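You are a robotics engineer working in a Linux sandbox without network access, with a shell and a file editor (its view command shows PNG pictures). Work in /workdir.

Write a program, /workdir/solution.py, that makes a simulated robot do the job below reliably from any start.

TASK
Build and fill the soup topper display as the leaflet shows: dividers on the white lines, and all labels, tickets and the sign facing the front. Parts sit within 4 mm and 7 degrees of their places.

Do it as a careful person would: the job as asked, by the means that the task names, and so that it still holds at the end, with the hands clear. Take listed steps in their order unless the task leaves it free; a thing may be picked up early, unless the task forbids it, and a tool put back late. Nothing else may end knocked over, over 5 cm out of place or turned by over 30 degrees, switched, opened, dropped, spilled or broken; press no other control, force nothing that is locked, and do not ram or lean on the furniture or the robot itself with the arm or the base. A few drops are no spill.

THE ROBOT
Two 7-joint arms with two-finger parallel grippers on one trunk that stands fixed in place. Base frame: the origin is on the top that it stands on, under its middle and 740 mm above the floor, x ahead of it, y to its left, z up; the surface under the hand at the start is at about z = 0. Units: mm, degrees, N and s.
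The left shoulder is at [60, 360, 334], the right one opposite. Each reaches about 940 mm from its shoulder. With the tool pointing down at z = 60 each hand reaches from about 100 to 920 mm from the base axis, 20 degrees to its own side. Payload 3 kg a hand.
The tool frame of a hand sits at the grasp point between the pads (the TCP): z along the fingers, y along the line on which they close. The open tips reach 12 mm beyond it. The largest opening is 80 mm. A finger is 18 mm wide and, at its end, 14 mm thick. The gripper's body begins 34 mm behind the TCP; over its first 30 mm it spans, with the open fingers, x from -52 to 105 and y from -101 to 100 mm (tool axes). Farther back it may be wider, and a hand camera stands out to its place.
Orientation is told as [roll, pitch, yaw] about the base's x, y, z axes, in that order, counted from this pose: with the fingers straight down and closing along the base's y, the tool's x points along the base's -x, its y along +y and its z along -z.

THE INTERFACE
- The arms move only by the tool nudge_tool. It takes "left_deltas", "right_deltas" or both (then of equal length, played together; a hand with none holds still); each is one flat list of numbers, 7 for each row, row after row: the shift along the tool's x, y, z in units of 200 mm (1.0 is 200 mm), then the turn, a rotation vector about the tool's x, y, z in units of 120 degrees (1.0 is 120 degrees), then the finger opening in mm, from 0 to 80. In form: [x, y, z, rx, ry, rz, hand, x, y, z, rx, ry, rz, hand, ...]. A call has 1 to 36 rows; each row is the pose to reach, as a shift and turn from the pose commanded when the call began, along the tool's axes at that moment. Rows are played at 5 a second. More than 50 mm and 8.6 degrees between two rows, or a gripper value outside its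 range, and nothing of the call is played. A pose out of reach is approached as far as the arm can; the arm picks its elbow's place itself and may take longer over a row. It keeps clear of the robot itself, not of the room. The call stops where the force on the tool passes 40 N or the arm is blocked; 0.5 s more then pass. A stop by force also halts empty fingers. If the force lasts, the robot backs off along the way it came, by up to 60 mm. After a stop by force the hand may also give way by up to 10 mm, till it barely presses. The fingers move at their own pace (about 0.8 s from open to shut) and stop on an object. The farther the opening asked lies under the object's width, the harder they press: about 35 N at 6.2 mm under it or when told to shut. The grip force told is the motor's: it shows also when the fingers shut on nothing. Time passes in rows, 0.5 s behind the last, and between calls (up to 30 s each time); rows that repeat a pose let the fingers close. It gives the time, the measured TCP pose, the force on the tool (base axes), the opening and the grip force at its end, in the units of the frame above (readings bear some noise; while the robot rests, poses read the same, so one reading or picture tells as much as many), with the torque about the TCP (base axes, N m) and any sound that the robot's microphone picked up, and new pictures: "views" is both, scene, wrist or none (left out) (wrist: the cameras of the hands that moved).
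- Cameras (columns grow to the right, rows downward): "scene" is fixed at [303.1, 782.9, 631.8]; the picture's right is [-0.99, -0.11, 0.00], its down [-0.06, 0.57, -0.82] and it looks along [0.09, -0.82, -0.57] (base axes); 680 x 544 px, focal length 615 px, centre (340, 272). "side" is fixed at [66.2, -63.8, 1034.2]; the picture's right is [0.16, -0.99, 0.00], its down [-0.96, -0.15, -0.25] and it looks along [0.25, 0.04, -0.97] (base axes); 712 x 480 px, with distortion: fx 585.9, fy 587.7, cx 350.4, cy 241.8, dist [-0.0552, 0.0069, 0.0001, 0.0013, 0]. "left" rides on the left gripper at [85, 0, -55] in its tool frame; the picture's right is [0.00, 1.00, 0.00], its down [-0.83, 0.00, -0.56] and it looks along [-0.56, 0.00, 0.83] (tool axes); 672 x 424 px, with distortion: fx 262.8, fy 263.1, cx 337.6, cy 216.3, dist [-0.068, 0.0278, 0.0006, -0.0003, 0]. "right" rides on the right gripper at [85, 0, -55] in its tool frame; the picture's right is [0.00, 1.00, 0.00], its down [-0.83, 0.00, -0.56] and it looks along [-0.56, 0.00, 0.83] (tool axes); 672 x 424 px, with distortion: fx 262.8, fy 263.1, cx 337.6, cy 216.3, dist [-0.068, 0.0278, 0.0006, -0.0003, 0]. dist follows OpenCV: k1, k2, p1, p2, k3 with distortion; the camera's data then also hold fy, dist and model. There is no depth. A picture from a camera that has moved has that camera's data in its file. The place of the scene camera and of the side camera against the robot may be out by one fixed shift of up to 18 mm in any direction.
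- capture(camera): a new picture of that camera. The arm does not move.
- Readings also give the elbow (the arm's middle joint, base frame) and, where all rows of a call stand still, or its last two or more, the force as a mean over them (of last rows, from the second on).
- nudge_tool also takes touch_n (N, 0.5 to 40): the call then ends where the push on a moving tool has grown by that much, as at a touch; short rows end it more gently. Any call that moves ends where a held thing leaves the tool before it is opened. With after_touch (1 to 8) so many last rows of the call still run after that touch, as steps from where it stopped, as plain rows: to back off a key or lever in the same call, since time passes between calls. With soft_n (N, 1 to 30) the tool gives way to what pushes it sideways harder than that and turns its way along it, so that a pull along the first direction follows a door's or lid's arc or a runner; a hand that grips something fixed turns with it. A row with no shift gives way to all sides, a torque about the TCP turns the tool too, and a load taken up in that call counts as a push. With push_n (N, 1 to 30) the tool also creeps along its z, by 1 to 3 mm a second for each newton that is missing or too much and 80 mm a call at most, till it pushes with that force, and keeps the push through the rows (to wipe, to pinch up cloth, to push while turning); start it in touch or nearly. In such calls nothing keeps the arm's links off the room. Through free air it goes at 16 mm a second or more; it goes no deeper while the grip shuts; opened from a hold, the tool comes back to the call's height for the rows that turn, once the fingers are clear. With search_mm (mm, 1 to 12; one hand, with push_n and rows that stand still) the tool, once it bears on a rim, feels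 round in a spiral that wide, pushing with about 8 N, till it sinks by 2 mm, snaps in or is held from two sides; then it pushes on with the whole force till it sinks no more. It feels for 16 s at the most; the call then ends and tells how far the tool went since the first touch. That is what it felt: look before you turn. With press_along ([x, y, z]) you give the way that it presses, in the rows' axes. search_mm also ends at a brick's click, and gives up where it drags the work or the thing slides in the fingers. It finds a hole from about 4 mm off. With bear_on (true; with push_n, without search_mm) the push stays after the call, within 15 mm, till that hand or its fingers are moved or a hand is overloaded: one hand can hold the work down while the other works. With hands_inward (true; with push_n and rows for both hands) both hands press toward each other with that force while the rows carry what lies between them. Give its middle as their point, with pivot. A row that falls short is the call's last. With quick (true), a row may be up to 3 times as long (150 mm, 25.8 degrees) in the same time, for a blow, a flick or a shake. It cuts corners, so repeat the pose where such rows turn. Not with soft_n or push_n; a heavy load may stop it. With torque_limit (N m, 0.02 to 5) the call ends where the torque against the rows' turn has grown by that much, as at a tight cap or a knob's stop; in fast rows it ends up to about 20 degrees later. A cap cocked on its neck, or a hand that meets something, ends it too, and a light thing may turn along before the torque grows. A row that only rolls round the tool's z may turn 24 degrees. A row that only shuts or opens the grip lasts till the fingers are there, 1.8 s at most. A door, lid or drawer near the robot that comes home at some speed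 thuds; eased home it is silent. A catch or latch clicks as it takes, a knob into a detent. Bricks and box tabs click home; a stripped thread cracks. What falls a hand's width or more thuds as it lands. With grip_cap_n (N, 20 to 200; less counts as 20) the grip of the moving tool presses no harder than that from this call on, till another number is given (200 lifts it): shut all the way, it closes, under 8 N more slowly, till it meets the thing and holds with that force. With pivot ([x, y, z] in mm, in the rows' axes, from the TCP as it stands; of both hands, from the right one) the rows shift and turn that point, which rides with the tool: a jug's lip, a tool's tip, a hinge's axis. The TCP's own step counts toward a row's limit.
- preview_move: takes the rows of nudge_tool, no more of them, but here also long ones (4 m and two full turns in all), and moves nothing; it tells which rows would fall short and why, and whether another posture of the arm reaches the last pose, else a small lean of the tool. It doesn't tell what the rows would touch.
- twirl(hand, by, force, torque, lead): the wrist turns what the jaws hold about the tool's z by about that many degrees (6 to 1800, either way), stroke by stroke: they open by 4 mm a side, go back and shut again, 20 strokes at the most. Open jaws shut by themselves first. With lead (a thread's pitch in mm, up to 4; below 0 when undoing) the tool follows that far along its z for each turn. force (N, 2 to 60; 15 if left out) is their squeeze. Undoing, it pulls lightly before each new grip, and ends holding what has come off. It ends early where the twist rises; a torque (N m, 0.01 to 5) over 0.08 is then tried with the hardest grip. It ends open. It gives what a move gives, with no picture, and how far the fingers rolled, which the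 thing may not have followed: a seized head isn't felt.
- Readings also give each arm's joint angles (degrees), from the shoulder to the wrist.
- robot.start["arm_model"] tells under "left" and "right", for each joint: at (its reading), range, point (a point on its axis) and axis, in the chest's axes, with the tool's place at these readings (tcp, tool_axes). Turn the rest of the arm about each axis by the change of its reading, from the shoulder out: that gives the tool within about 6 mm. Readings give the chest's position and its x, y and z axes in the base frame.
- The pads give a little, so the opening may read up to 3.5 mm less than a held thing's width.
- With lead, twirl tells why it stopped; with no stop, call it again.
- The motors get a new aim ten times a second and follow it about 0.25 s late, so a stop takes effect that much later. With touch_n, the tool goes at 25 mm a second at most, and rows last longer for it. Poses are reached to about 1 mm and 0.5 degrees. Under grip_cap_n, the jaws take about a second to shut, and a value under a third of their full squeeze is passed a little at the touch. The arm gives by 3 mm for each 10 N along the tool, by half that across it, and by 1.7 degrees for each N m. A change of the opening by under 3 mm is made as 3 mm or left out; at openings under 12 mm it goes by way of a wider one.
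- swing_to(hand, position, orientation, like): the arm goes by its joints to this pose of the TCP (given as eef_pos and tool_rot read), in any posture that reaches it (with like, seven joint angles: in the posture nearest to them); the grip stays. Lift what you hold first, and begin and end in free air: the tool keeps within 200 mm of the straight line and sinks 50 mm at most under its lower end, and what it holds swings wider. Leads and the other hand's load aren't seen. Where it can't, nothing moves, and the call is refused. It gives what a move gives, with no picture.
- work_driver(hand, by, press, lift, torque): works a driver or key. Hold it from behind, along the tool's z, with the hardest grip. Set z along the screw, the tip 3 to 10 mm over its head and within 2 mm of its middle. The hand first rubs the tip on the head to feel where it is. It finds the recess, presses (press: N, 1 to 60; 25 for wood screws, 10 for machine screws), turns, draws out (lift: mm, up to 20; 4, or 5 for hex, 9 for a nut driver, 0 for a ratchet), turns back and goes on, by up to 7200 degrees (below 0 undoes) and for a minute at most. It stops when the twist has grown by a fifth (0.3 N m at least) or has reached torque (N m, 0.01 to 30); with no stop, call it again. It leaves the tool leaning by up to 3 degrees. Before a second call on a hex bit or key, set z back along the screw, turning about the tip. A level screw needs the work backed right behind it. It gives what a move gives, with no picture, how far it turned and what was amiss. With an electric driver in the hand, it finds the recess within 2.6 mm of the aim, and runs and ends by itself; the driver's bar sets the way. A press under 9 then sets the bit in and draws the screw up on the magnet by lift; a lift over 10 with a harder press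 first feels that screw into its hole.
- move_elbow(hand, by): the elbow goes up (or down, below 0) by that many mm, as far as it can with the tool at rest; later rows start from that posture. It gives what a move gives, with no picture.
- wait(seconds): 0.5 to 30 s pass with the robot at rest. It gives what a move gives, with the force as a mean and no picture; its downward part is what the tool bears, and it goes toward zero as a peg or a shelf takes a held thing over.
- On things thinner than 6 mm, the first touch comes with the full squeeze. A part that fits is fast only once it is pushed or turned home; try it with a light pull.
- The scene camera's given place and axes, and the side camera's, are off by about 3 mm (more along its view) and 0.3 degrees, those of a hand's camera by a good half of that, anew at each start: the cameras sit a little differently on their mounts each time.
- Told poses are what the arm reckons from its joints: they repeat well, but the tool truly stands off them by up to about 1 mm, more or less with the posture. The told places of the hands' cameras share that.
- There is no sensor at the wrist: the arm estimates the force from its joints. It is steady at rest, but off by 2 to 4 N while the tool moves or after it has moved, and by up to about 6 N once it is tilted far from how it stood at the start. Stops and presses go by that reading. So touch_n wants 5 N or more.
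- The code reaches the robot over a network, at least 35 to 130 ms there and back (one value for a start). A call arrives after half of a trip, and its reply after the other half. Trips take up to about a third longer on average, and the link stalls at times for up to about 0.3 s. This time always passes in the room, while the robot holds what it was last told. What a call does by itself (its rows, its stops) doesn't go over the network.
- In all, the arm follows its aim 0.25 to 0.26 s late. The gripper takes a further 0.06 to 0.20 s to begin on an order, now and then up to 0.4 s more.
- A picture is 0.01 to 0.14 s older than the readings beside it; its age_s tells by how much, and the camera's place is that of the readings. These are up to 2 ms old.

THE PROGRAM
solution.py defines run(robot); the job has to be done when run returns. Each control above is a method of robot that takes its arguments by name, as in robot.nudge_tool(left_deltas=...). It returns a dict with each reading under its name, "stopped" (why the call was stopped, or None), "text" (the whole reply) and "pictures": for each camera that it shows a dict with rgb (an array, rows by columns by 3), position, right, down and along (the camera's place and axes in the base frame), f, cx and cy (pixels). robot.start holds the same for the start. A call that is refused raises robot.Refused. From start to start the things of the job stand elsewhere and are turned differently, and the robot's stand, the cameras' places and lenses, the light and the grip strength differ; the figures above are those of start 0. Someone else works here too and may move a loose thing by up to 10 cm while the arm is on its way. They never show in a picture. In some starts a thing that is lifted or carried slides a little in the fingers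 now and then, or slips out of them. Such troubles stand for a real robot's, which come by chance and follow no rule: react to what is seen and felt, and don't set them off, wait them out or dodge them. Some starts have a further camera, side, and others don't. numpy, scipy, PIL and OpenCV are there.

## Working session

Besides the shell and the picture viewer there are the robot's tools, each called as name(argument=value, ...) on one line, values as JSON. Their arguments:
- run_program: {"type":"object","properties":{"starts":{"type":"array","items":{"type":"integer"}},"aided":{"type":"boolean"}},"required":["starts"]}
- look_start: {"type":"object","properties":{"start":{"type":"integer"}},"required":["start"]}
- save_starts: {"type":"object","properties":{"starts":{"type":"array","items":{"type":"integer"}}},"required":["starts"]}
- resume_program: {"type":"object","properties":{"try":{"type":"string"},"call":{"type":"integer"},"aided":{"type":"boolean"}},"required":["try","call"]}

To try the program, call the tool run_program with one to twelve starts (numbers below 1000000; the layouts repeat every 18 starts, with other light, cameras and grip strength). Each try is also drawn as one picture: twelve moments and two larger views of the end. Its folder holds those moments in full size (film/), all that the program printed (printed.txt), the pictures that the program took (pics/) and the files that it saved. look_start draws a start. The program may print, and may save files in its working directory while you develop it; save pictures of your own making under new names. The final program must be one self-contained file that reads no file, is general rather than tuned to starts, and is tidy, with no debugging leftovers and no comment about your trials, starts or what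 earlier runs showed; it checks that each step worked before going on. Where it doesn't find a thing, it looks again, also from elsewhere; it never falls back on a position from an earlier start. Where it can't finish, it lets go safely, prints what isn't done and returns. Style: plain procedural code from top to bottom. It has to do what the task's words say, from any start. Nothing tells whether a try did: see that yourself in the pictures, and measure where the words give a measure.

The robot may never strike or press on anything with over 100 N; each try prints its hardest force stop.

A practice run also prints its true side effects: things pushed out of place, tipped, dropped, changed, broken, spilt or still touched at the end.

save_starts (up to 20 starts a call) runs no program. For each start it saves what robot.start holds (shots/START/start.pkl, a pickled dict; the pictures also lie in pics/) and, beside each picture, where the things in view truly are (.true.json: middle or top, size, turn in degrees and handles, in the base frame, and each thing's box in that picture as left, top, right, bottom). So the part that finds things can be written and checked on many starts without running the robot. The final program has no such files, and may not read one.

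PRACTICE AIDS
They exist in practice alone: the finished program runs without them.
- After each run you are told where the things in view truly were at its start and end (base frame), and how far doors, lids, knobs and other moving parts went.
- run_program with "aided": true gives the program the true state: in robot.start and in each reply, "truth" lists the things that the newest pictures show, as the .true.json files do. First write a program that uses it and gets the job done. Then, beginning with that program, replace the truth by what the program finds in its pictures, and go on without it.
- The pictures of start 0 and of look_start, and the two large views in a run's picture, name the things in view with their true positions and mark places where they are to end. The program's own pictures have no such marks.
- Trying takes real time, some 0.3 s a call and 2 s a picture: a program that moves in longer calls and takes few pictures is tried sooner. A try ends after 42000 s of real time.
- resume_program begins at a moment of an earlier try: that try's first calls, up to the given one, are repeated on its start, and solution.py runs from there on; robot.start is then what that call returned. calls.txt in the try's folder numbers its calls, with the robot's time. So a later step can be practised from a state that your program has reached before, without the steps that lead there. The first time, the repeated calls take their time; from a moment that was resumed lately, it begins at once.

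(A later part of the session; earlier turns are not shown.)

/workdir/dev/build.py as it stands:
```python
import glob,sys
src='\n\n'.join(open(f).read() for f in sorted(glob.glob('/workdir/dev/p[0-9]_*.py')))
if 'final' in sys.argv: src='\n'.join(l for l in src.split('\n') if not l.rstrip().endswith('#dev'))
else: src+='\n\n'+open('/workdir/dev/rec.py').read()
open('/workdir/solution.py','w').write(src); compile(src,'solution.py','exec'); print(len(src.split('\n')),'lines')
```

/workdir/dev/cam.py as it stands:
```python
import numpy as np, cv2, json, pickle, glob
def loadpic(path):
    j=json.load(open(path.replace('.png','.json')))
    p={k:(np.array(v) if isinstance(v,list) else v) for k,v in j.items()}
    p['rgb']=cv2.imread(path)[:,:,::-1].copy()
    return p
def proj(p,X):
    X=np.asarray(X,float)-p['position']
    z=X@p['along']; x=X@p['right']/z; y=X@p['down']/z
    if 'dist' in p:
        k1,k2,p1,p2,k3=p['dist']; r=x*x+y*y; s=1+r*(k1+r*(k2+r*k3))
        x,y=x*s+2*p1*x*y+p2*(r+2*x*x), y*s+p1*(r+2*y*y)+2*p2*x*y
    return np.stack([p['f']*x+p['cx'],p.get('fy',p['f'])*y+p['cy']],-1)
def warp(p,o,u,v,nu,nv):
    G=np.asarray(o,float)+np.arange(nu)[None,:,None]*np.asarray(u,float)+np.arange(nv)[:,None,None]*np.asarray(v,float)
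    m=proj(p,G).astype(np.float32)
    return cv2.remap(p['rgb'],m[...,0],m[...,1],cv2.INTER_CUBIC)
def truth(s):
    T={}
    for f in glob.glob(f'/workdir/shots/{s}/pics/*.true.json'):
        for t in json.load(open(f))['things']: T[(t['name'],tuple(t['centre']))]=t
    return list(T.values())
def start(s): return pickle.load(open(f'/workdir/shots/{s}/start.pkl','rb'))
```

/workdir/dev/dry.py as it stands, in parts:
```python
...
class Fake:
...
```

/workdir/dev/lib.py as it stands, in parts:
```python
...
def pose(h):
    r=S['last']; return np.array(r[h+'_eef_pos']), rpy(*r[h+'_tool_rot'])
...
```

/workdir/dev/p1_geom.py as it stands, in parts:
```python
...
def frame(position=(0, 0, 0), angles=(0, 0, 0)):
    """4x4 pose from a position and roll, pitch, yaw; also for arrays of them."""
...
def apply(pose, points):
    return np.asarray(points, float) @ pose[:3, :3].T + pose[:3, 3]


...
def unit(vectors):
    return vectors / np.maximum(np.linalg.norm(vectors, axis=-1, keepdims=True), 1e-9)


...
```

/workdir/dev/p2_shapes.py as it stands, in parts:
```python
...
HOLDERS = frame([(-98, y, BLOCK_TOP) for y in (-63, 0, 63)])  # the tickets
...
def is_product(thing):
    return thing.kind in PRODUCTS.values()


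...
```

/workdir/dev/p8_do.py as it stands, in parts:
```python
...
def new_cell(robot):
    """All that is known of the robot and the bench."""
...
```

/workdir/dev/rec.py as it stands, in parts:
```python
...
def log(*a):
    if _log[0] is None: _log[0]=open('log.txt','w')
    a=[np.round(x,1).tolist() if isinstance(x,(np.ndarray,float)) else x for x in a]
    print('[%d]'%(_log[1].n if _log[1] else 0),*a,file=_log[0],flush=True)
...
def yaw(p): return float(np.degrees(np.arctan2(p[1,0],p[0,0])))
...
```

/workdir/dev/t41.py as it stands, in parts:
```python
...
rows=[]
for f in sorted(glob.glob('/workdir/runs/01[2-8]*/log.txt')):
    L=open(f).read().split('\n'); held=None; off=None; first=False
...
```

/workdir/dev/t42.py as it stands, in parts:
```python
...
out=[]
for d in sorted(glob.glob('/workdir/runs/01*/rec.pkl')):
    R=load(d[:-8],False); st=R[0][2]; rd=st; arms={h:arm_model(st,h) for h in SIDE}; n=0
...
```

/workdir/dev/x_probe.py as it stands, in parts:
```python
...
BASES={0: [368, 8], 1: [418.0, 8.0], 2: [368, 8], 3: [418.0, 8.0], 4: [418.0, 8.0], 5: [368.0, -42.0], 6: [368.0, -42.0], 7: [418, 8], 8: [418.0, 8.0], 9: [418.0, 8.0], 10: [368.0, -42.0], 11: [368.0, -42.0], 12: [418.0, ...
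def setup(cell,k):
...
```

```bash
cd /workdir && python3 dev/build.py && cat dev/x_probe.py && cat > dev/t47.py <<'E'
from dry import *
for k in range(18):
    R=Fake(k); cell=new_cell(R); setup(cell,k)
    f=lambda t:'%s(%d,%d|%d)'%(t.name[:3],*t.pose[:2,3],np.linalg.norm(t.pose[:2,3]-(60,360)))
    print(k,'base',np.int32(BASES[k]),'block',np.int32(cell.block.pose[:2,3]),int(yaw(cell.block.pose)),' '.join(f(t) for t in cell.things if 'ticket' in t.name or t.name=='sign'),'|',' '.join('%s(%d,%d)'%(t.name[:3],*t.pose[:2,3]) for t in cell.things if is_product(t) or t is cell.leaflet))
E
cd dev && python3 t47.py
```

```text
2310 lines
TR={0: [{'name': 'lane divider', 'centre': [386.0, 326.0, 29.0], 'yaw': -103.0}, {'name': 'lane divider', 'centre': [376.0, 285.0, 29.0], 'yaw': -103.0}, {'name': 'lane divider', 'centre': [366.0, 245.0, 29.0], 'yaw': -103.0}, {'name': 'lane divider', 'centre': [356.0, 204.0, 29.0], 'yaw': -103.0}, {'name': 'header sign', 'centre': [469.0, 242.0, 83.0], 'yaw': -103.0}, {'name': 'herb salt carton', 'centre': [168.0, -29.0, 31.0], 'yaw': -150.0}, {'name': 'herb salt carton', 'centre': [475.0, -167.0, 31.0], 'yaw': 131.0}, {'name': 'green price ticket', 'centre': [276.0, 288.0, 30.0], 'yaw': -103.0}, {'name': 'crouton carton', 'centre': [248.0, -295.0, 46.0], 'yaw': 62.0}, {'name': 'crouton carton', 'centre': [300.0, -197.0, 46.0], 'yaw': 105.0}, {'name': 'yellow price ticket', 'centre': [290.0, 349.0, 30.0], 'yaw': -103.0}, {'name': 'chili oil bottle', 'centre': [573.0, -309.0, 53.0], 'yaw': 93.0}, {'name': 'chili oil bottle', 'centre': [113.0, -164.0, 53.0], 'yaw': 137.0}, {'name': 'red price ticket', 'centre': [261.0, 227.0, 30.0], 'yaw': -103.0}, {'name': 'leaflet', 'centre': [632.0, 41.0, 133.0], 'yaw': -91.0}, {'name': 'parts block', 'centre':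 [371.0, 265.0, 18.0], 'yaw': -103.0}], 1: [{'name': 'lane divider', 'centre': [363.0, 312.0, 29.0], 'yaw': -95.0}, {'name': 'lane divider', 'centre': [359.0, 270.0, 29.0], 'yaw': -95.0}, {'name': 'lane divider', 'centre': [355.0, 228.0, 29.0], 'yaw': -95.0}, {'name': 'lane divider', 'centre': [351.0, 186.0, 29.0], 'yaw': -95.0}, {'name': 'header sign', 'centre': [457.0, 240.0, 83.0], 'yaw': -95.0}, {'name': 'herb salt carton', 'centre': [257.0, -46.0, 31.0], 'yaw': 2.0}, {'name': 'herb salt carton', 'centre': [459.0, -130.0, 31.0], 'yaw': 4.0}, {'name': 'green price ticket', 'centre': [259.0, 258.0, 30.0], 'yaw': -95.0}, {'name': 'crouton carton', 'centre': [362.0, -148.0, 46.0], 'yaw': 70.0}, {'name': 'crouton carton', 'centre': [459.0, -331.0, 46.0], 'yaw': -45.0}, {'name': 'yellow price ticket', 'centre': [265.0, 321.0, 30.0], 'yaw': -95.0}, {'name': 'chili oil bottle', 'centre': [460.0, -203.0, 53.0], 'yaw': 155.0}, {'name': 'chili oil bottle', 'centre': [555.0, -295.0, 53.0], 'yaw': -112.0}, {'name': 'red price ticket', 'centre': [253.0, 195.0, 30.0], 'yaw': -95.0}, {'name': 'leaflet', 'centre': [645.0, -5.0, 133.0], 'yaw': -96.0}, {'name': 'display base', 'centre': [418.0, 8.0, 20.0], 'yaw': -90.0}], 2: [{'name': 'lane divider', 'centre': [288.0, 349.0, 29.0], 'yaw': -56.0}, {'name': 'lane divider', 'centre': [311.0, 314.0, 29.0], 'yaw': -56.0}, {'name': 'lane divider', 'centre': [335.0, 279.0, 29.0], 'yaw': -56.0}, {'name': 'lane divider', 'centre': [358.0, 244.0, 29.0], 'yaw': -56.0}, {'name': 'header sign', 'centre': [407.0, 352.0, 83.0], 'yaw': -56.0}, {'name': 'herb salt carton', 'centre': [575.0, -325.0, 31.0], 'yaw': -23.0}, {'name': 'herb salt carton', 'centre': [211.0, -137.0, 31.0], 'yaw': -152.0}, {'name': 'green price ticket', 'centre': [241.0, 243.0,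 30.0], 'yaw': -56.0}, {'name': 'crouton carton', 'centre': [367.0, -137.0, 46.0], 'yaw': -167.0}, {'name': 'crouton carton', 'centre': [199.0, -235.0, 46.0], 'yaw': 144.0}, {'name': 'yellow price ticket', 'centre': [206.0, 295.0, 30.0], 'yaw': -56.0}, {'name': 'chili oil bottle', 'centre': [421.0, -335.0, 53.0], 'yaw': -172.0}, {'name': 'chili oil bottle', 'centre': [319.0, -335.0, 53.0], 'yaw': -77.0}, {'name': 'red price ticket', 'centre': [276.0, 190.0, 30.0], 'yaw': -56.0}, {'name': 'leaflet', 'centre': [593.0, 35.0, 133.0], 'yaw': -88.0}, {'name': 'parts block', 'centre': [323.0, 297.0, 18.0], 'yaw': -56.0}], 3: [{'name': 'lane divider', 'centre': [286.0, 307.0, 29.0], 'yaw': -97.0}, {'name': 'lane divider', 'centre': [281.0, 265.0, 29.0], 'yaw': -97.0}, {'name': 'lane divider', 'centre': [277.0, 224.0, 29.0], 'yaw': -97.0}, {'name': 'lane divider', 'centre': [272.0, 182.0, 29.0], 'yaw': -97.0}, {'name': 'header sign', 'centre': [379.0, 233.0, 83.0], 'yaw': -97.0}, {'name': 'herb salt carton', 'centre': [201.0, 103.0, 31.0], 'yaw': -92.0}, {'name': 'herb salt carton', 'centre': [276.0, -152.0, 31.0], 'yaw': -47.0}, {'name': 'green price ticket', 'centre': [182.0, 256.0, 30.0], 'yaw': -97.0}, {'name': 'crouton carton', 'centre': [244.0, -11.0, 46.0], 'yaw': -135.0}, {'name': 'crouton carton', 'centre': [578.0, -325.0, 46.0], 'yaw': -1.0}, {'name': 'yellow price ticket', 'centre': [189.0, 318.0, 30.0], 'yaw': -97.0}, {'name': 'chili oil bottle', 'centre': [470.0, -189.0, 53.0], 'yaw': -67.0}, {'name': 'chili oil bottle', 'centre': [408.0, -356.0, 53.0], 'yaw': 51.0}, {'name': 'red price ticket', 'centre': [174.0, 193.0, 30.0], 'yaw': -97.0}, {'name': 'leaflet', 'centre': [652.0, 128.0, 133.0], 'yaw': -89.0}, {'name': 'display base', 'centre': [418.0, 8.0, 20.0], 'yaw':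 -90.0}], 4: [{'name': 'lane divider', 'centre': [315.0, 309.0, 29.0], 'yaw': -94.0}, {'name': 'lane divider', 'centre': [312.0, 267.0, 29.0], 'yaw': -94.0}, {'name': 'lane divider', 'centre': [309.0, 225.0, 29.0], 'yaw': -94.0}, {'name': 'lane divider', 'centre': [306.0, 183.0, 29.0], 'yaw': -94.0}, {'name': 'header sign', 'centre': [411.0, 239.0, 83.0], 'yaw': -94.0}, {'name': 'herb salt carton', 'centre': [514.0, -332.0, 31.0], 'yaw': -87.0}, {'name': 'herb salt carton', 'centre': [399.0, -321.0, 31.0], 'yaw': -29.0}, {'name': 'green price ticket', 'centre': [213.0, 252.0, 30.0], 'yaw': -94.0}, {'name': 'crouton carton', 'centre': [306.0, -343.0, 46.0], 'yaw': 135.0}, {'name': 'yellow price ticket', 'centre': [217.0, 315.0, 30.0], 'yaw': -94.0}, {'name': 'chili oil bottle', 'centre': [392.0, -223.0, 53.0], 'yaw': 13.0}, {'name': 'chili oil bottle', 'centre': [275.0, 41.0, 53.0], 'yaw': 2.0}, {'name': 'red price ticket', 'centre': [209.0, 190.0, 30.0], 'yaw': -94.0}, {'name': 'leaflet', 'centre': [641.0, 103.0, 133.0], 'yaw': -87.0}, {'name': 'display base', 'centre': [418.0, 8.0, 20.0], 'yaw': -90.0}], 5: [{'name': 'lane divider', 'centre': [298.0, 305.0, 29.0], 'yaw': -64.0}, {'name': 'lane divider', 'centre': [316.0, 267.0, 29.0], 'yaw': -64.0}, {'name': 'lane divider', 'centre': [335.0, 229.0, 29.0], 'yaw': -64.0}, {'name': 'lane divider', 'centre': [353.0, 192.0, 29.0], 'yaw': -64.0}, {'name': 'header sign', 'centre': [416.0, 292.0, 83.0], 'yaw': -64.0}, {'name': 'herb salt carton', 'centre': [226.0, -106.0, 31.0], 'yaw': -129.0}, {'name': 'herb salt carton', 'centre': [327.0, -287.0, 31.0], 'yaw': -123.0}, {'name': 'green price ticket', 'centre': [237.0, 206.0, 30.0], 'yaw': -64.0}, {'name': 'crouton carton', 'centre': [320.0, -485.0, 46.0], 'yaw': -130.0}, {'name':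 'crouton carton', 'centre': [105.0, -223.0, 46.0], 'yaw': 158.0}, {'name': 'yellow price ticket', 'centre': [210.0, 262.0, 30.0], 'yaw': -64.0}, {'name': 'chili oil bottle', 'centre': [401.0, -399.0, 53.0], 'yaw': 138.0}, {'name': 'chili oil bottle', 'centre': [317.0, -190.0, 53.0], 'yaw': 106.0}, {'name': 'red price ticket', 'centre': [265.0, 149.0, 30.0], 'yaw': -64.0}, {'name': 'leaflet', 'centre': [613.0, -151.0, 133.0], 'yaw': -96.0}, {'name': 'display base', 'centre': [368.0, -42.0, 20.0], 'yaw': -90.0}], 6: [{'name': 'lane divider', 'centre': [345.0, 237.0, 29.0], 'yaw': -91.0}, {'name': 'lane divider', 'centre': [344.0, 195.0, 29.0], 'yaw': -91.0}, {'name': 'lane divider', 'centre': [343.0, 153.0, 29.0], 'yaw': -91.0}, {'name': 'lane divider', 'centre': [342.0, 111.0, 29.0], 'yaw': -91.0}, {'name': 'header sign', 'centre': [444.0, 172.0, 83.0], 'yaw': -91.0}, {'name': 'herb salt carton', 'centre': [316.0, -421.0, 31.0], 'yaw': 174.0}, {'name': 'herb salt carton', 'centre': [467.0, -278.0, 31.0], 'yaw': -153.0}, {'name': 'green price ticket', 'centre': [246.0, 176.0, 30.0], 'yaw': -91.0}, {'name': 'crouton carton', 'centre': [486.0, -361.0, 46.0], 'yaw': -52.0}, {'name': 'crouton carton', 'centre': [169.0, -227.0, 46.0], 'yaw': -100.0}, {'name': 'yellow price ticket', 'centre': [247.0, 239.0, 30.0], 'yaw': -91.0}, {'name': 'chili oil bottle', 'centre': [349.0, -192.0, 53.0], 'yaw': 6.0}, {'name': 'chili oil bottle', 'centre': [344.0, -319.0, 53.0], 'yaw': -36.0}, {'name': 'red price ticket', 'centre': [244.0, 114.0, 30.0], 'yaw': -91.0}, {'name': 'leaflet', 'centre': [585.0, 32.0, 133.0], 'yaw': -88.0}, {'name': 'display base', 'centre': [368.0, -42.0, 20.0], 'yaw': -90.0}], 7: [{'name': 'lane divider', 'centre': [414.0, 301.0, 29.0], 'yaw': -103.0}, {'name': 'lane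 divider', 'centre': [404.0, 260.0, 29.0], 'yaw': -103.0}, {'name': 'lane divider', 'centre': [395.0, 219.0, 29.0], 'yaw': -103.0}, {'name': 'lane divider', 'centre': [386.0, 178.0, 29.0], 'yaw': -103.0}, {'name': 'header sign', 'centre': [497.0, 217.0, 83.0], 'yaw': -103.0}, {'name': 'herb salt carton', 'centre': [544.0, -177.0, 31.0], 'yaw': -97.0}, {'name': 'herb salt carton', 'centre': [213.0, -276.0, 31.0], 'yaw': 73.0}, {'name': 'green price ticket', 'centre': [304.0, 261.0, 30.0], 'yaw': -103.0}, {'name': 'crouton carton', 'centre': [246.0, -68.0, 46.0], 'yaw': -108.0}, {'name': 'crouton carton', 'centre': [313.0, -281.0, 46.0], 'yaw': 171.0}, {'name': 'yellow price ticket', 'centre': [318.0, 323.0, 30.0], 'yaw': -103.0}, {'name': 'chili oil bottle', 'centre': [460.0, -260.0, 53.0], 'yaw': 49.0}, {'name': 'chili oil bottle', 'centre': [314.0, -168.0, 53.0], 'yaw': -114.0}, {'name': 'red price ticket', 'centre': [290.0, 200.0, 30.0], 'yaw': -103.0}, {'name': 'leaflet', 'centre': [667.0, 87.0, 133.0], 'yaw': -88.0}, {'name': 'parts block', 'centre': [400.0, 239.0, 18.0], 'yaw': -103.0}], 8: [{'name': 'lane divider', 'centre': [347.0, 330.0, 29.0], 'yaw': -103.0}, {'name': 'lane divider', 'centre': [338.0, 289.0, 29.0], 'yaw': -103.0}, {'name': 'lane divider', 'centre': [328.0, 248.0, 29.0], 'yaw': -103.0}, {'name': 'lane divider', 'centre': [319.0, 207.0, 29.0], 'yaw': -103.0}, {'name': 'header sign', 'centre': [431.0, 245.0, 83.0], 'yaw': -103.0}, {'name': 'herb salt carton', 'centre': [381.0, -397.0, 31.0], 'yaw': -125.0}, {'name': 'herb salt carton', 'centre': [529.0, -282.0, 31.0], 'yaw': 124.0}, {'name': 'green price ticket', 'centre': [237.0, 291.0, 30.0], 'yaw': -103.0}, {'name': 'crouton carton', 'centre': [340.0, -185.0, 46.0], 'yaw': -153.0}, {'name': 'crouton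 carton', 'centre': [256.0, -169.0, 46.0], 'yaw': -173.0}, {'name': 'yellow price ticket', 'centre': [252.0, 352.0, 30.0], 'yaw': -103.0}, {'name': 'chili oil bottle', 'centre': [220.0, -383.0, 53.0], 'yaw': 93.0}, {'name': 'chili oil bottle', 'centre': [193.0, -46.0, 53.0], 'yaw': 179.0}, {'name': 'red price ticket', 'centre': [223.0, 229.0, 30.0], 'yaw': -103.0}, {'name': 'display base', 'centre': [418.0, 8.0, 20.0], 'yaw': -90.0}, {'name': 'leaflet', 'centre': [674.0, 64.0, 133.0], 'yaw': -93.0}], 9: [{'name': 'lane divider', 'centre': [362.0, 353.0, 29.0], 'yaw': -70.0}, {'name': 'lane divider', 'centre': [377.0, 313.0, 29.0], 'yaw': -70.0}, {'name': 'lane divider', 'centre': [391.0, 274.0, 29.0], 'yaw': -70.0}, {'name': 'lane divider', 'centre': [406.0, 235.0, 29.0], 'yaw': -70.0}, {'name': 'header sign', 'centre': [478.0, 329.0, 83.0], 'yaw': -70.0}, {'name': 'herb salt carton', 'centre': [300.0, -163.0, 31.0], 'yaw': -73.0}, {'name': 'herb salt carton', 'centre': [161.0, -27.0, 31.0], 'yaw': -150.0}, {'name': 'green price ticket', 'centre': [292.0, 260.0, 30.0], 'yaw': -70.0}, {'name': 'crouton carton', 'centre': [422.0, -418.0, 46.0], 'yaw': -27.0}, {'name': 'crouton carton', 'centre': [573.0, -341.0, 46.0], 'yaw': -158.0}, {'name': 'yellow price ticket', 'centre': [270.0, 319.0, 30.0], 'yaw': -70.0}, {'name': 'chili oil bottle', 'centre': [204.0, -286.0, 53.0], 'yaw': 34.0}, {'name': 'chili oil bottle', 'centre': [425.0, -249.0, 53.0], 'yaw': 89.0}, {'name': 'red price ticket', 'centre': [314.0, 201.0, 30.0], 'yaw': -70.0}, {'name': 'leaflet', 'centre': [678.0, -10.0, 133.0], 'yaw': -91.0}, {'name': 'display base', 'centre': [418.0, 8.0, 20.0], 'yaw': -90.0}], 10: [{'name': 'lane divider', 'centre': [280.0, 310.0, 29.0], 'yaw': -75.0}, {'name': 'lane divider', 'centre':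 [291.0, 270.0, 29.0], 'yaw': -75.0}, {'name': 'lane divider', 'centre': [302.0, 229.0, 29.0], 'yaw': -75.0}, {'name': 'lane divider', 'centre': [312.0, 189.0, 29.0], 'yaw': -75.0}, {'name': 'header sign', 'centre': [393.0, 275.0, 83.0], 'yaw': -75.0}, {'name': 'herb salt carton', 'centre': [430.0, -320.0, 31.0], 'yaw': 39.0}, {'name': 'herb salt carton', 'centre': [460.0, -244.0, 31.0], 'yaw': -140.0}, {'name': 'green price ticket', 'centre': [202.0, 225.0, 30.0], 'yaw': -75.0}, {'name': 'crouton carton', 'centre': [302.0, -422.0, 46.0], 'yaw': -140.0}, {'name': 'crouton carton', 'centre': [388.0, -243.0, 46.0], 'yaw': 57.0}, {'name': 'yellow price ticket', 'centre': [185.0, 286.0, 30.0], 'yaw': -75.0}, {'name': 'chili oil bottle', 'centre': [181.0, -135.0, 53.0], 'yaw': -1.0}, {'name': 'chili oil bottle', 'centre': [510.0, -355.0, 53.0], 'yaw': 77.0}, {'name': 'red price ticket', 'centre': [218.0, 164.0, 30.0], 'yaw': -75.0}, {'name': 'leaflet', 'centre': [608.0, 16.0, 133.0], 'yaw': -86.0}, {'name': 'display base', 'centre': [368.0, -42.0, 20.0], 'yaw': -90.0}], 11: [{'name': 'lane divider', 'centre': [301.0, 313.0, 29.0], 'yaw': -83.0}, {'name': 'lane divider', 'centre': [307.0, 271.0, 29.0], 'yaw': -83.0}, {'name': 'lane divider', 'centre': [312.0, 230.0, 29.0], 'yaw': -83.0}, {'name': 'lane divider', 'centre': [317.0, 188.0, 29.0], 'yaw': -83.0}, {'name': 'header sign', 'centre': [409.0, 263.0, 83.0], 'yaw': -83.0}, {'name': 'herb salt carton', 'centre': [229.0, 1.0, 31.0], 'yaw': 130.0}, {'name': 'herb salt carton', 'centre': [112.0, -232.0, 31.0], 'yaw': 145.0}, {'name': 'green price ticket', 'centre': [212.0, 238.0, 30.0], 'yaw': -83.0}, {'name': 'crouton carton', 'centre': [387.0, -224.0, 46.0], 'yaw': 106.0}, {'name': 'crouton carton', 'centre': [295.0, -196.0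, 46.0], 'yaw': -70.0}, {'name': 'yellow price ticket', 'centre': [204.0, 300.0, 30.0], 'yaw': -83.0}, {'name': 'chili oil bottle', 'centre': [434.0, -460.0, 53.0], 'yaw': -167.0}, {'name': 'chili oil bottle', 'centre': [159.0, -41.0, 53.0], 'yaw': -42.0}, {'name': 'red price ticket', 'centre': [220.0, 175.0, 30.0], 'yaw': -83.0}, {'name': 'leaflet', 'centre': [617.0, -30.0, 133.0], 'yaw': -89.0}, {'name': 'display base', 'centre': [368.0, -42.0, 20.0], 'yaw': -90.0}], 12: [{'name': 'lane divider', 'centre': [374.0, 336.0, 29.0], 'yaw': -103.0}, {'name': 'lane divider', 'centre': [365.0, 295.0, 29.0], 'yaw': -103.0}, {'name': 'lane divider', 'centre': [355.0, 255.0, 29.0], 'yaw': -103.0}, {'name': 'lane divider', 'centre': [345.0, 214.0, 29.0], 'yaw': -103.0}, {'name': 'header sign', 'centre': [457.0, 252.0, 83.0], 'yaw': -103.0}, {'name': 'herb salt carton', 'centre': [430.0, -139.0, 31.0], 'yaw': -145.0}, {'name': 'herb salt carton', 'centre': [317.0, -165.0, 31.0], 'yaw': 18.0}, {'name': 'green price ticket', 'centre': [264.0, 298.0, 30.0], 'yaw': -103.0}, {'name': 'crouton carton', 'centre': [235.0, -347.0, 46.0], 'yaw': -105.0}, {'name': 'crouton carton', 'centre': [455.0, -278.0, 46.0], 'yaw': -158.0}, {'name': 'yellow price ticket', 'centre': [279.0, 359.0, 30.0], 'yaw': -103.0}, {'name': 'chili oil bottle', 'centre': [412.0, -381.0, 53.0], 'yaw': -140.0}, {'name': 'chili oil bottle', 'centre': [661.0, -313.0, 53.0], 'yaw': -36.0}, {'name': 'red price ticket', 'centre': [250.0, 237.0, 30.0], 'yaw': -103.0}, {'name': 'leaflet', 'centre': [668.0, 16.0, 133.0], 'yaw': -88.0}, {'name': 'display base', 'centre': [418.0, 8.0, 20.0], 'yaw': -90.0}], 13: [{'name': 'lane divider', 'centre': [315.0, 336.0, 29.0], 'yaw': -81.0}, {'name': 'lane divider', 'centre': [321.0, 294.0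, 29.0], 'yaw': -81.0}, {'name': 'lane divider', 'centre': [327.0, 253.0, 29.0], 'yaw': -81.0}, {'name': 'lane divider', 'centre': [334.0, 211.0, 29.0], 'yaw': -81.0}, {'name': 'header sign', 'centre': [423.0, 289.0, 83.0], 'yaw': -81.0}, {'name': 'herb salt carton', 'centre': [167.0, -133.0, 31.0], 'yaw': -88.0}, {'name': 'herb salt carton', 'centre': [336.0, -330.0, 31.0], 'yaw': 93.0}, {'name': 'green price ticket', 'centre': [227.0, 259.0, 30.0], 'yaw': -81.0}, {'name': 'crouton carton', 'centre': [247.0, -138.0, 46.0], 'yaw': 22.0}, {'name': 'crouton carton', 'centre': [553.0, -286.0, 46.0], 'yaw': -26.0}, {'name': 'yellow price ticket', 'centre': [218.0, 321.0, 30.0], 'yaw': -81.0}, {'name': 'chili oil bottle', 'centre': [292.0, -217.0, 53.0], 'yaw': 58.0}, {'name': 'chili oil bottle', 'centre': [374.0, -218.0, 53.0], 'yaw': 111.0}, {'name': 'red price ticket', 'centre': [237.0, 196.0, 30.0], 'yaw': -81.0}, {'name': 'leaflet', 'centre': [612.0, 20.0, 133.0], 'yaw': -95.0}, {'name': 'parts block', 'centre': [324.0, 274.0, 18.0], 'yaw': -81.0}], 14: [{'name': 'lane divider', 'centre': [297.0, 364.0, 29.0], 'yaw': -109.0}, {'name': 'lane divider', 'centre': [284.0, 325.0, 29.0], 'yaw': -109.0}, {'name': 'lane divider', 'centre': [270.0, 285.0, 29.0], 'yaw': -109.0}, {'name': 'lane divider', 'centre': [257.0, 245.0, 29.0], 'yaw': -109.0}, {'name': 'header sign', 'centre': [372.0, 272.0, 83.0], 'yaw': -109.0}, {'name': 'herb salt carton', 'centre': [279.0, -108.0, 31.0], 'yaw': 36.0}, {'name': 'herb salt carton', 'centre': [317.0, -211.0, 31.0], 'yaw': -108.0}, {'name': 'green price ticket', 'centre': [184.0, 336.0, 30.0], 'yaw': -109.0}, {'name': 'crouton carton', 'centre': [417.0, -246.0, 46.0], 'yaw': 167.0}, {'name': 'crouton carton', 'centre': [405.0, -369.0, 46.0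], 'yaw': -119.0}, {'name': 'yellow price ticket', 'centre': [204.0, 396.0, 30.0], 'yaw': -109.0}, {'name': 'chili oil bottle', 'centre': [359.0, -138.0, 53.0], 'yaw': 32.0}, {'name': 'chili oil bottle', 'centre': [218.0, -217.0, 53.0], 'yaw': -35.0}, {'name': 'red price ticket', 'centre': [164.0, 276.0, 30.0], 'yaw': -109.0}, {'name': 'leaflet', 'centre': [619.0, 91.0, 133.0], 'yaw': -87.0}, {'name': 'display base', 'centre': [368.0, 58.0, 20.0], 'yaw': -90.0}], 15: [{'name': 'lane divider', 'centre': [185.0, 230.0, 29.0], 'yaw': -88.0}, {'name': 'lane divider', 'centre': [186.0, 188.0, 29.0], 'yaw': -88.0}, {'name': 'lane divider', 'centre': [188.0, 146.0, 29.0], 'yaw': -88.0}, {'name': 'lane divider', 'centre': [189.0, 104.0, 29.0], 'yaw': -88.0}, {'name': 'header sign', 'centre': [287.0, 171.0, 83.0], 'yaw': -88.0}, {'name': 'herb salt carton', 'centre': [402.0, -366.0, 31.0], 'yaw': -86.0}, {'name': 'herb salt carton', 'centre': [223.0, -401.0, 31.0], 'yaw': 121.0}, {'name': 'green price ticket', 'centre': [89.0, 164.0, 30.0], 'yaw': -88.0}, {'name': 'crouton carton', 'centre': [79.0, -106.0, 46.0], 'yaw': -136.0}, {'name': 'crouton carton', 'centre': [81.0, -238.0, 46.0], 'yaw': -12.0}, {'name': 'yellow price ticket', 'centre': [87.0, 227.0, 30.0], 'yaw': -88.0}, {'name': 'chili oil bottle', 'centre': [186.0, -252.0, 53.0], 'yaw': 149.0}, {'name': 'chili oil bottle', 'centre': [346.0, -243.0, 53.0], 'yaw': -119.0}, {'name': 'red price ticket', 'centre': [91.0, 101.0, 30.0], 'yaw': -88.0}, {'name': 'leaflet', 'centre': [510.0, 25.0, 133.0], 'yaw': -97.0}, {'name': 'display base', 'centre': [268.0, -42.0, 20.0], 'yaw': -90.0}], 16: [{'name': 'lane divider', 'centre': [372.0, 312.0, 29.0], 'yaw': -80.0}, {'name': 'lane divider', 'centre': [379.0, 271.0, 29.0], 'yaw':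 -80.0}, {'name': 'lane divider', 'centre': [386.0, 229.0, 29.0], 'yaw': -80.0}, {'name': 'lane divider', 'centre': [393.0, 188.0, 29.0], 'yaw': -80.0}, {'name': 'header sign', 'centre': [481.0, 267.0, 83.0], 'yaw': -80.0}, {'name': 'herb salt carton', 'centre': [529.0, -196.0, 31.0], 'yaw': -57.0}, {'name': 'herb salt carton', 'centre': [205.0, -215.0, 31.0], 'yaw': 159.0}, {'name': 'green price ticket', 'centre': [286.0, 233.0, 30.0], 'yaw': -80.0}, {'name': 'crouton carton', 'centre': [510.0, -402.0, 46.0], 'yaw': 176.0}, {'name': 'crouton carton', 'centre': [250.0, -98.0, 46.0], 'yaw': 12.0}, {'name': 'yellow price ticket', 'centre': [275.0, 295.0, 30.0], 'yaw': -80.0}, {'name': 'chili oil bottle', 'centre': [455.0, -258.0, 53.0], 'yaw': 129.0}, {'name': 'chili oil bottle', 'centre': [221.0, -314.0, 53.0], 'yaw': 120.0}, {'name': 'red price ticket', 'centre': [297.0, 171.0, 30.0], 'yaw': -80.0}, {'name': 'leaflet', 'centre': [675.0, 12.0, 133.0], 'yaw': -93.0}, {'name': 'parts block', 'centre': [382.0, 250.0, 18.0], 'yaw': -80.0}], 17: [{'name': 'lane divider', 'centre': [329.0, 345.0, 29.0], 'yaw': -107.0}, {'name': 'lane divider', 'centre': [317.0, 305.0, 29.0], 'yaw': -107.0}, {'name': 'lane divider', 'centre': [304.0, 265.0, 29.0], 'yaw': -107.0}, {'name': 'lane divider', 'centre': [291.0, 225.0, 29.0], 'yaw': -107.0}, {'name': 'header sign', 'centre': [406.0, 255.0, 83.0], 'yaw': -107.0}, {'name': 'herb salt carton', 'centre': [211.0, -99.0, 31.0], 'yaw': 65.0}, {'name': 'herb salt carton', 'centre': [283.0, -77.0, 31.0], 'yaw': 64.0}, {'name': 'green price ticket', 'centre': [217.0, 315.0, 30.0], 'yaw': -107.0}, {'name': 'crouton carton', 'centre': [327.0, -438.0, 46.0], 'yaw': 119.0}, {'name': 'crouton carton', 'centre': [345.0, -188.0, 46.0], 'yaw': -163.0},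 {'name': 'yellow price ticket', 'centre': [236.0, 375.0, 30.0], 'yaw': -107.0}, {'name': 'chili oil bottle', 'centre': [283.0, 23.0, 53.0], 'yaw': 9.0}, {'name': 'chili oil bottle', 'centre': [394.0, -303.0, 53.0], 'yaw': -99.0}, {'name': 'red price ticket', 'centre': [198.0, 255.0, 30.0], 'yaw': -107.0}, {'name': 'leaflet', 'centre': [652.0, -125.0, 133.0], 'yaw': -84.0}, {'name': 'display base', 'centre': [418.0, 8.0, 20.0], 'yaw': -90.0}]}
BASES={0: [368, 8], 1: [418.0, 8.0], 2: [368, 8], 3: [418.0, 8.0], 4: [418.0, 8.0], 5: [368.0, -42.0], 6: [368.0, -42.0], 7: [418, 8], 8: [418.0, 8.0], 9: [418.0, 8.0], 10: [368.0, -42.0], 11: [368.0, -42.0], 12: [418.0, 8.0], 13: [368, 8], 14: [368.0, 58.0], 15: [268.0, -42.0], 16: [418, 8], 17: [418.0, 8.0]}
def setup(cell,k):
    T=TR[k]; P=lambda t:frame((*t['centre'][:2],0),(0,0,t['yaw']+90)); get=lambda w:[t for t in T if w in t['name']]
    d=get('divider'); base=get('display base') or [{'centre':[{0:368}.get(k,0),8],'yaw':-90}]
    put(cell,cell.base,frame((*BASES[k],0))); cell.bench_middle=np.array(BASES[k],float)
    put(cell,cell.block,frame((*np.mean([t['centre'][:2] for t in d],0),0),(0,0,d[0]['yaw']+90))); put(cell,cell.leaflet,P(get('leaflet')[0]))
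    for n in PRODUCTS:
        for th,t in zip([x for x in cell.things if x.name==n],get(n.split()[0])): put(cell,th,P(t))
    parts=[(new_thing('divider',DIVIDER),p) for p in RAILS]+[(new_thing('sign',SIGN),STAND)]
    parts+=[(new_thing(c+' ticket',TICKETS[c]),p) for c,p in zip(('red','green','yellow'),HOLDERS)]
    for th,pl in parts: th.on,th.place=cell.block,pl; put(cell,th,cell.block.pose@pl); cell.things.append(th)
    for th in cell.things:
        if th.pose is None: print('   (no truth for',th.name,')'); put(cell,th,frame((BASES[k][0]+200,BASES[k][1]-450,0)))
    return True

def run(robot):
    cell=new_cell(robot); c=[t['centre'] for t in robot.start['truth'] if 'green price' in t['name']][0]
    k=min(TR,key=lambda k:np.linalg.norm(np.subtract([t['centre'] for t in TR[k] if 'green price' in t['name']][0],c))); setup(cell,k)
    cell.things=[t for t in cell.things if not is_product(t)]
    for t,y in zip([t for t in cell.things if t.kind is DIVIDER],LINES): t.on,t.place=cell.base,frame((0,y,FLOOR)); put(cell,t,cell.base.pose@t.place)
    steps=leaflet_steps(cell); home=cell.block.pose.copy(); park(cell,'left'); travel(cell,'right',(450,-100,300,0,0,0))
    for q1 in (None,20,55):
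        if q1 is not None:
            arm=cell.arm['left']; q=joints_now(cell,'left'); tool=arm_pose(arm,q)[0]; e=np.eye(7)[0]
            while q is not None and q[0]<q1: last=q; q=joints_for(cell,'left',q+2*e,tool,1-e)
            try: cell.readings=robot.swing_to(hand='left',position=cell.readings['left_eef_pos'],orientation=cell.readings['left_tool_rot'],like=(last if q is None else q).tolist())
            except robot.Refused: pass
        log('PARK',np.int32(joints_now(cell,'left')),np.array(cell.readings['left_elbow']))
        for shift in (0,40):
            out=unit((home[:2,3]-(60,360))+(100,0)); put(cell,cell.block,frame((*out*shift,0))@home)
            for t in cell.things:
                if 'ticket' in t.name:
                    seat=[s for s in steps if s.name==t.name][0].seats[0]; res=[]
                    for take in takes(cell,[t]):
                        scene=obstacles(cell,t); lay_out_take(cell,scene,take)
                        if take.hand=='right' and take.rooms.min()>-1:
                            way=route(cell,scene,'right',station_now(cell,'right'),take.stations[0],take.grip.width+take.grip.spare)
                            if way is None: continue
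                            st=way+take.stations[1:]; f=arm_follows(cell,'right',st)
                            text=robot.preview_move(**rows_for(cell,'right',between([station_now(cell,'right'),*st],400.,60.)))['text']
                            plan=plan_for(cell,take,seat); lay_out(cell,plan)
                            res.append('%s%d/%d%s%s%s'%('e' if take.grip.width>9 else 'f',90*round(take.stations[2][5]/90),round(take.stations[2][4]),'' if f else '?','*' if not plan.blockers and plan.cost<np.inf else '',':OK' if 'fall short' not in text else ':body' if 'body' in text else ':arm' if 'other arm' in text else ':j'))
                    log('  ',shift,t.name[0],' '.join(res))
0 base [368   8] block [371 265] -13 sig(466,242|423) red(261,225|242) gre(275,287|227) yel(289,348|229) | lea(632,41) her(168,-29) her(475,-167) cro(248,-295) cro(300,-197) chi(573,-309) chi(113,-164)
1 base [418   8] block [357 249] -5 sig(454,240|412) red(253,194|254) gre(259,257|224) yel(264,320|208) | lea(645,-5) her(257,-46) her(459,-130) cro(362,-148) cro(459,-331) chi(460,-203) chi(555,-295)
2 base [368   8] block [323 296] 34 sig(404,351|344) red(276,189|275) gre(241,241|216) yel(206,293|160) | lea(593,35) her(575,-325) her(211,-137) cro(367,-137) cro(199,-235) chi(421,-335) chi(319,-335)
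3 base [418   8] block [279 244] -7 sig(376,232|340) red(174,193|201) gre(181,256|159) yel(189,318|135) | lea(652,128) her(201,103) her(276,-152) cro(244,-11) cro(578,-325) chi(470,-189) chi(408,-356)
   (no truth for crouton carton )
4 base [418   8] block [310 246] -4 sig(408,239|368) red(208,189|225) gre(212,252|186) yel(217,315|163) | lea(641,103) her(514,-332) her(399,-321) cro(306,-343) cro(618,-442) chi(392,-223) chi(275,41)
5 base [368 -42] block [325 248] 26 sig(413,291|360) red(265,148|294) gre(237,205|235) yel(209,261|179) | lea(613,-151) her(226,-106) her(327,-287) cro(320,-485) cro(105,-223) chi(401,-399) chi(317,-190)
6 base [368 -42] block [343 174] -1 sig(441,172|425) red(244,112|308) gre(245,175|261) yel(246,238|222) | lea(585,32) her(316,-421) her(467,-278) cro(486,-361) cro(169,-227) chi(349,-192) chi(344,-319)
7 base [418   8] block [399 239] -13 sig(495,217|457) red(290,200|280) gre(304,261|263) yel(318,322|261) | lea(667,87) her(544,-177) her(213,-276) cro(246,-68) cro(313,-281) chi(460,-260) chi(314,-168)
8 base [418   8] block [333 268] -13 sig(428,246|385) red(223,229|209) gre(237,290|190) yel(251,351|191) | lea(674,64) her(381,-397) her(529,-282) cro(340,-185) cro(256,-169) chi(220,-383) chi(193,-46)
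9 base [418   8] block [384 293] 19 sig(476,327|417) red(313,201|299) gre(291,260|252) yel(270,319|214) | lea(678,-10) her(300,-163) her(161,-27) cro(422,-418) cro(573,-341) chi(204,-286) chi(425,-249)
10 base [368 -42] block [296 249] 15 sig(390,274|341) red(217,163|252) gre(201,224|196) yel(185,284|146) | lea(608,16) her(430,-320) her(460,-244) cro(302,-422) cro(388,-243) chi(181,-135) chi(510,-355)
11 base [368 -42] block [309 250] 7 sig(406,262|359) red(219,176|243) gre(211,238|194) yel(204,301|155) | lea(617,-30) her(229,1) her(112,-232) cro(387,-224) cro(295,-196) chi(434,-460) chi(159,-41)
12 base [418   8] block [359 275] -13 sig(455,252|409) red(250,235|227) gre(264,297|213) yel(278,358|218) | lea(668,16) her(430,-139) her(317,-165) cro(235,-347) cro(455,-278) chi(412,-381) chi(661,-313)
13 base [368   8] block [324 273] 9 sig(421,288|367) red(237,195|241) gre(227,258|195) yel(217,320|162) | lea(612,20) her(167,-133) her(336,-330) cro(247,-138) cro(553,-286) chi(292,-217) chi(374,-218)
14 base [368  58] block [277 304] -19 sig(369,272|321) red(163,277|132) gre(184,336|126) yel(204,396|149) | lea(619,91) her(279,-108) her(317,-211) cro(417,-246) cro(405,-369) chi(359,-138) chi(218,-217)
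15 base [268 -42] block [187 167] 2 sig(284,170|294) red(91,100|261) gre(89,163|198) yel(86,226|136) | lea(510,25) her(402,-366) her(223,-401) cro(79,-106) cro(81,-238) chi(186,-252) chi(346,-243)
16 base [418   8] block [382 250] 9 sig(479,267|429) red(296,170|303) gre(285,232|259) yel(275,295|224) | lea(675,12) her(529,-196) her(205,-215) cro(510,-402) cro(250,-98) chi(455,-258) chi(221,-314)
17 base [418   8] block [310 285] -17 sig(403,256|359) red(198,253|174) gre(216,313|163) yel(234,373|175) | lea(652,-125) her(211,-99) her(283,-77) cro(327,-438) cro(345,-188) chi(283,23) chi(394,-303)
```

```bash
cd /workdir && ls runs | tail -12 && cat > dev/t48.py <<'E'
from dry import *
import re,os
for d in sorted(os.listdir('/workdir/runs')):
    if not d.startswith('019'): continue
    k=int(d.split('start')[1]); R=Fake(k); cell=new_cell(R); setup(cell,k); home=cell.block.pose.copy(); park_=-1
    rows={}
    for l in open('/workdir/runs/'+d+'/log.txt'):
        w=l.split()
        if 'PARK' in l: park_+=1; continue
        if len(w)>2 and w[1] in('0','40') and w[2] in 'rgy':
            out=unit((home[:2,3]-(60,360))+(100,0)); B=frame((*out*int(w[1]),0))@home
            P=B@HOLDERS['rgy'.index(w[2])]; loc=apply(np.linalg.inv(P),(60,360,10))
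            bd=np.hypot(max(0,abs(loc[0])-101),max(0,abs(loc[1])-31))
            f=[x for x in w[3:] if x[0]=='f']
            ok=[x.split(':')[0][1:] for x in f if x.endswith('OK') and '?' not in x]; bad=[x for x in f if x.endswith(':arm')]
            rows.setdefault((round(bd),k,w[1],w[2],int(loc[0]),int(loc[1])),[]).append('%s|%d'%(','.join(ok[:4]),len(bad)))
    for key,v in sorted(rows.items()):
        if 45<key[0]<135: print(key,v)
E
cd dev && python3 t48.py 2>&1 | sort -t'(' -k2 -n | cut -c1-170
```

```text
017_start3
017_start6
018_start10
018_start13
018_start14
018_start2
018_start3
018_start7
019_start14
019_start15
019_start17
019_start3
(56, 14, '0', 'y', -125, -81) ['|0', '|0', '|0']
(62, 17, '0', 'g', -163, -1) ['|2', '|0', '|2']
(64, 14, '40', 'g', -164, -24) ['|3', '|1', '|1']
(64, 14, '40', 'r', -164, 38) ['|1', '|0', '|0']
(66, 3, '0', 'g', -133, 87) ['|0', '|0', '|0']
(69, 17, '0', 'r', -163, 61) ['|2', '|0', '|0']
(71, 17, '0', 'y', -163, -64) ['|2', '|0', '|1']
(71, 3, '40', 'y', -172, 33) ['|2', '|0', '|1']
(85, 14, '40', 'y', -164, -87) ['|1', '|1', '|1']
(97, 3, '40', 'g', -172, 96) ['90/0*,90/-10*,90/-20*,90/-30*|3', '90/0*,90/-10*,90/-20*,90/-30*|0', '90/0*,90/-10*,90/-20*,90/-30*|0']
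(102, 17, '40', 'g', -203, -4) ['90/-30*|2', '90/20*,90/-30*|0', '90/20*,90/-30*|0']
(103, 15, '0', 'y', -22, 134) ['|2', '|1', '|1']
(106, 17, '40', 'r', -203, 58) ['90/0*,90/10*,90/-10*,90/-20*|2', '90/0*,90/10*,90/-10*,90/-20*|0', '90/0*,90/10*,90/-10*,90/-20*|0']
(109, 17, '40', 'y', -203, -67) ['90/0*,90/-10*|1', '90/0*,90/-10*|0', '90/0*,90/-10*|0']
(124, 3, '0', 'r', -133, 150) ['90/0*,90/-10*,90/-20*|1', '90/0*,90/10*,90/-10*,90/-20*|0', '90/0*,90/10*,90/-10*,90/-20*|0']
(130, 15, '40', 'y', -51, 161) ['90/-10*|1', '90/0*,90/-10*|0', '90/0*,90/-10*|0']
```

```bash
cd /workdir && head -8 runs/019_start15/log.txt | cut -c1-420; grep -h PARK runs/019_start15/log.txt
```

```text
[2] PARK [0, -36, -39, 130, -22, 80, 10] [-80.2, 412.1, 625.0]
[20]    0 r f90/0*:OK f270/0*:body f90/10*:OK f270/10*:body f90/20*:arm f90/-10*:OK f270/-10*:body e0/0*:OK e180/0*:body e0/10*:OK e180/10*:body e0/-10*:body e0/20*:OK e180/-10*:body e0/30:OK e0/40:OK e180/-20:body e180/-30:body
[31]    arm cannot follow right [153.5, 128.2, 140.0] [25, 21, 62, 148, 54, -16, -68] -248.2
[41]    0 g f90/0*:OK f270/0*:body f90/10*:arm f270/10*:body f270/-10*:body f90/-10*:OK f270/20:body f270/30:body f90/-20:OK e0/0*:body e180/0*:body f90/-30?:OK e0/10*:body e180/10*:body e0/-10*:body e0/20*:body e180/-10*:body e0/30*:body e0/40:OK e180/-20:body e180/-30:body
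[44]    0 y f90/0*:arm f90/-10*:arm f270/30:body
[60]    40 r f90/0:OK f270/0:body f90/10*:OK f90/20*:OK f270/-10*:body f90/30*:arm e0/0*:OK e180/0*:body e0/10*:OK e180/10*:body e0/20*:OK e180/-10*:body e0/30:OK e180/-20:body e0/40:OK e180/-30:body
[73]    arm cannot follow right [153.5, 128.2, 140.0] [25, 21, 62, 148, 54, -16, -68] -248.1
[81]    arm cannot follow right [153.5, 128.2, 140.0] [68, 10, 13, 137, -40, 35, 114] -241.0
[2] PARK [0, -36, -39, 130, -22, 80, 10] [-80.2, 412.1, 625.0]
[100] PARK [18, -49, -50, 128, -35, 88, 21] [-116.2, 485.8, 579.1]
[198] PARK [27, -58, -52, 127, -43, 95, 28] [-126.1, 531.9, 540.0]
```

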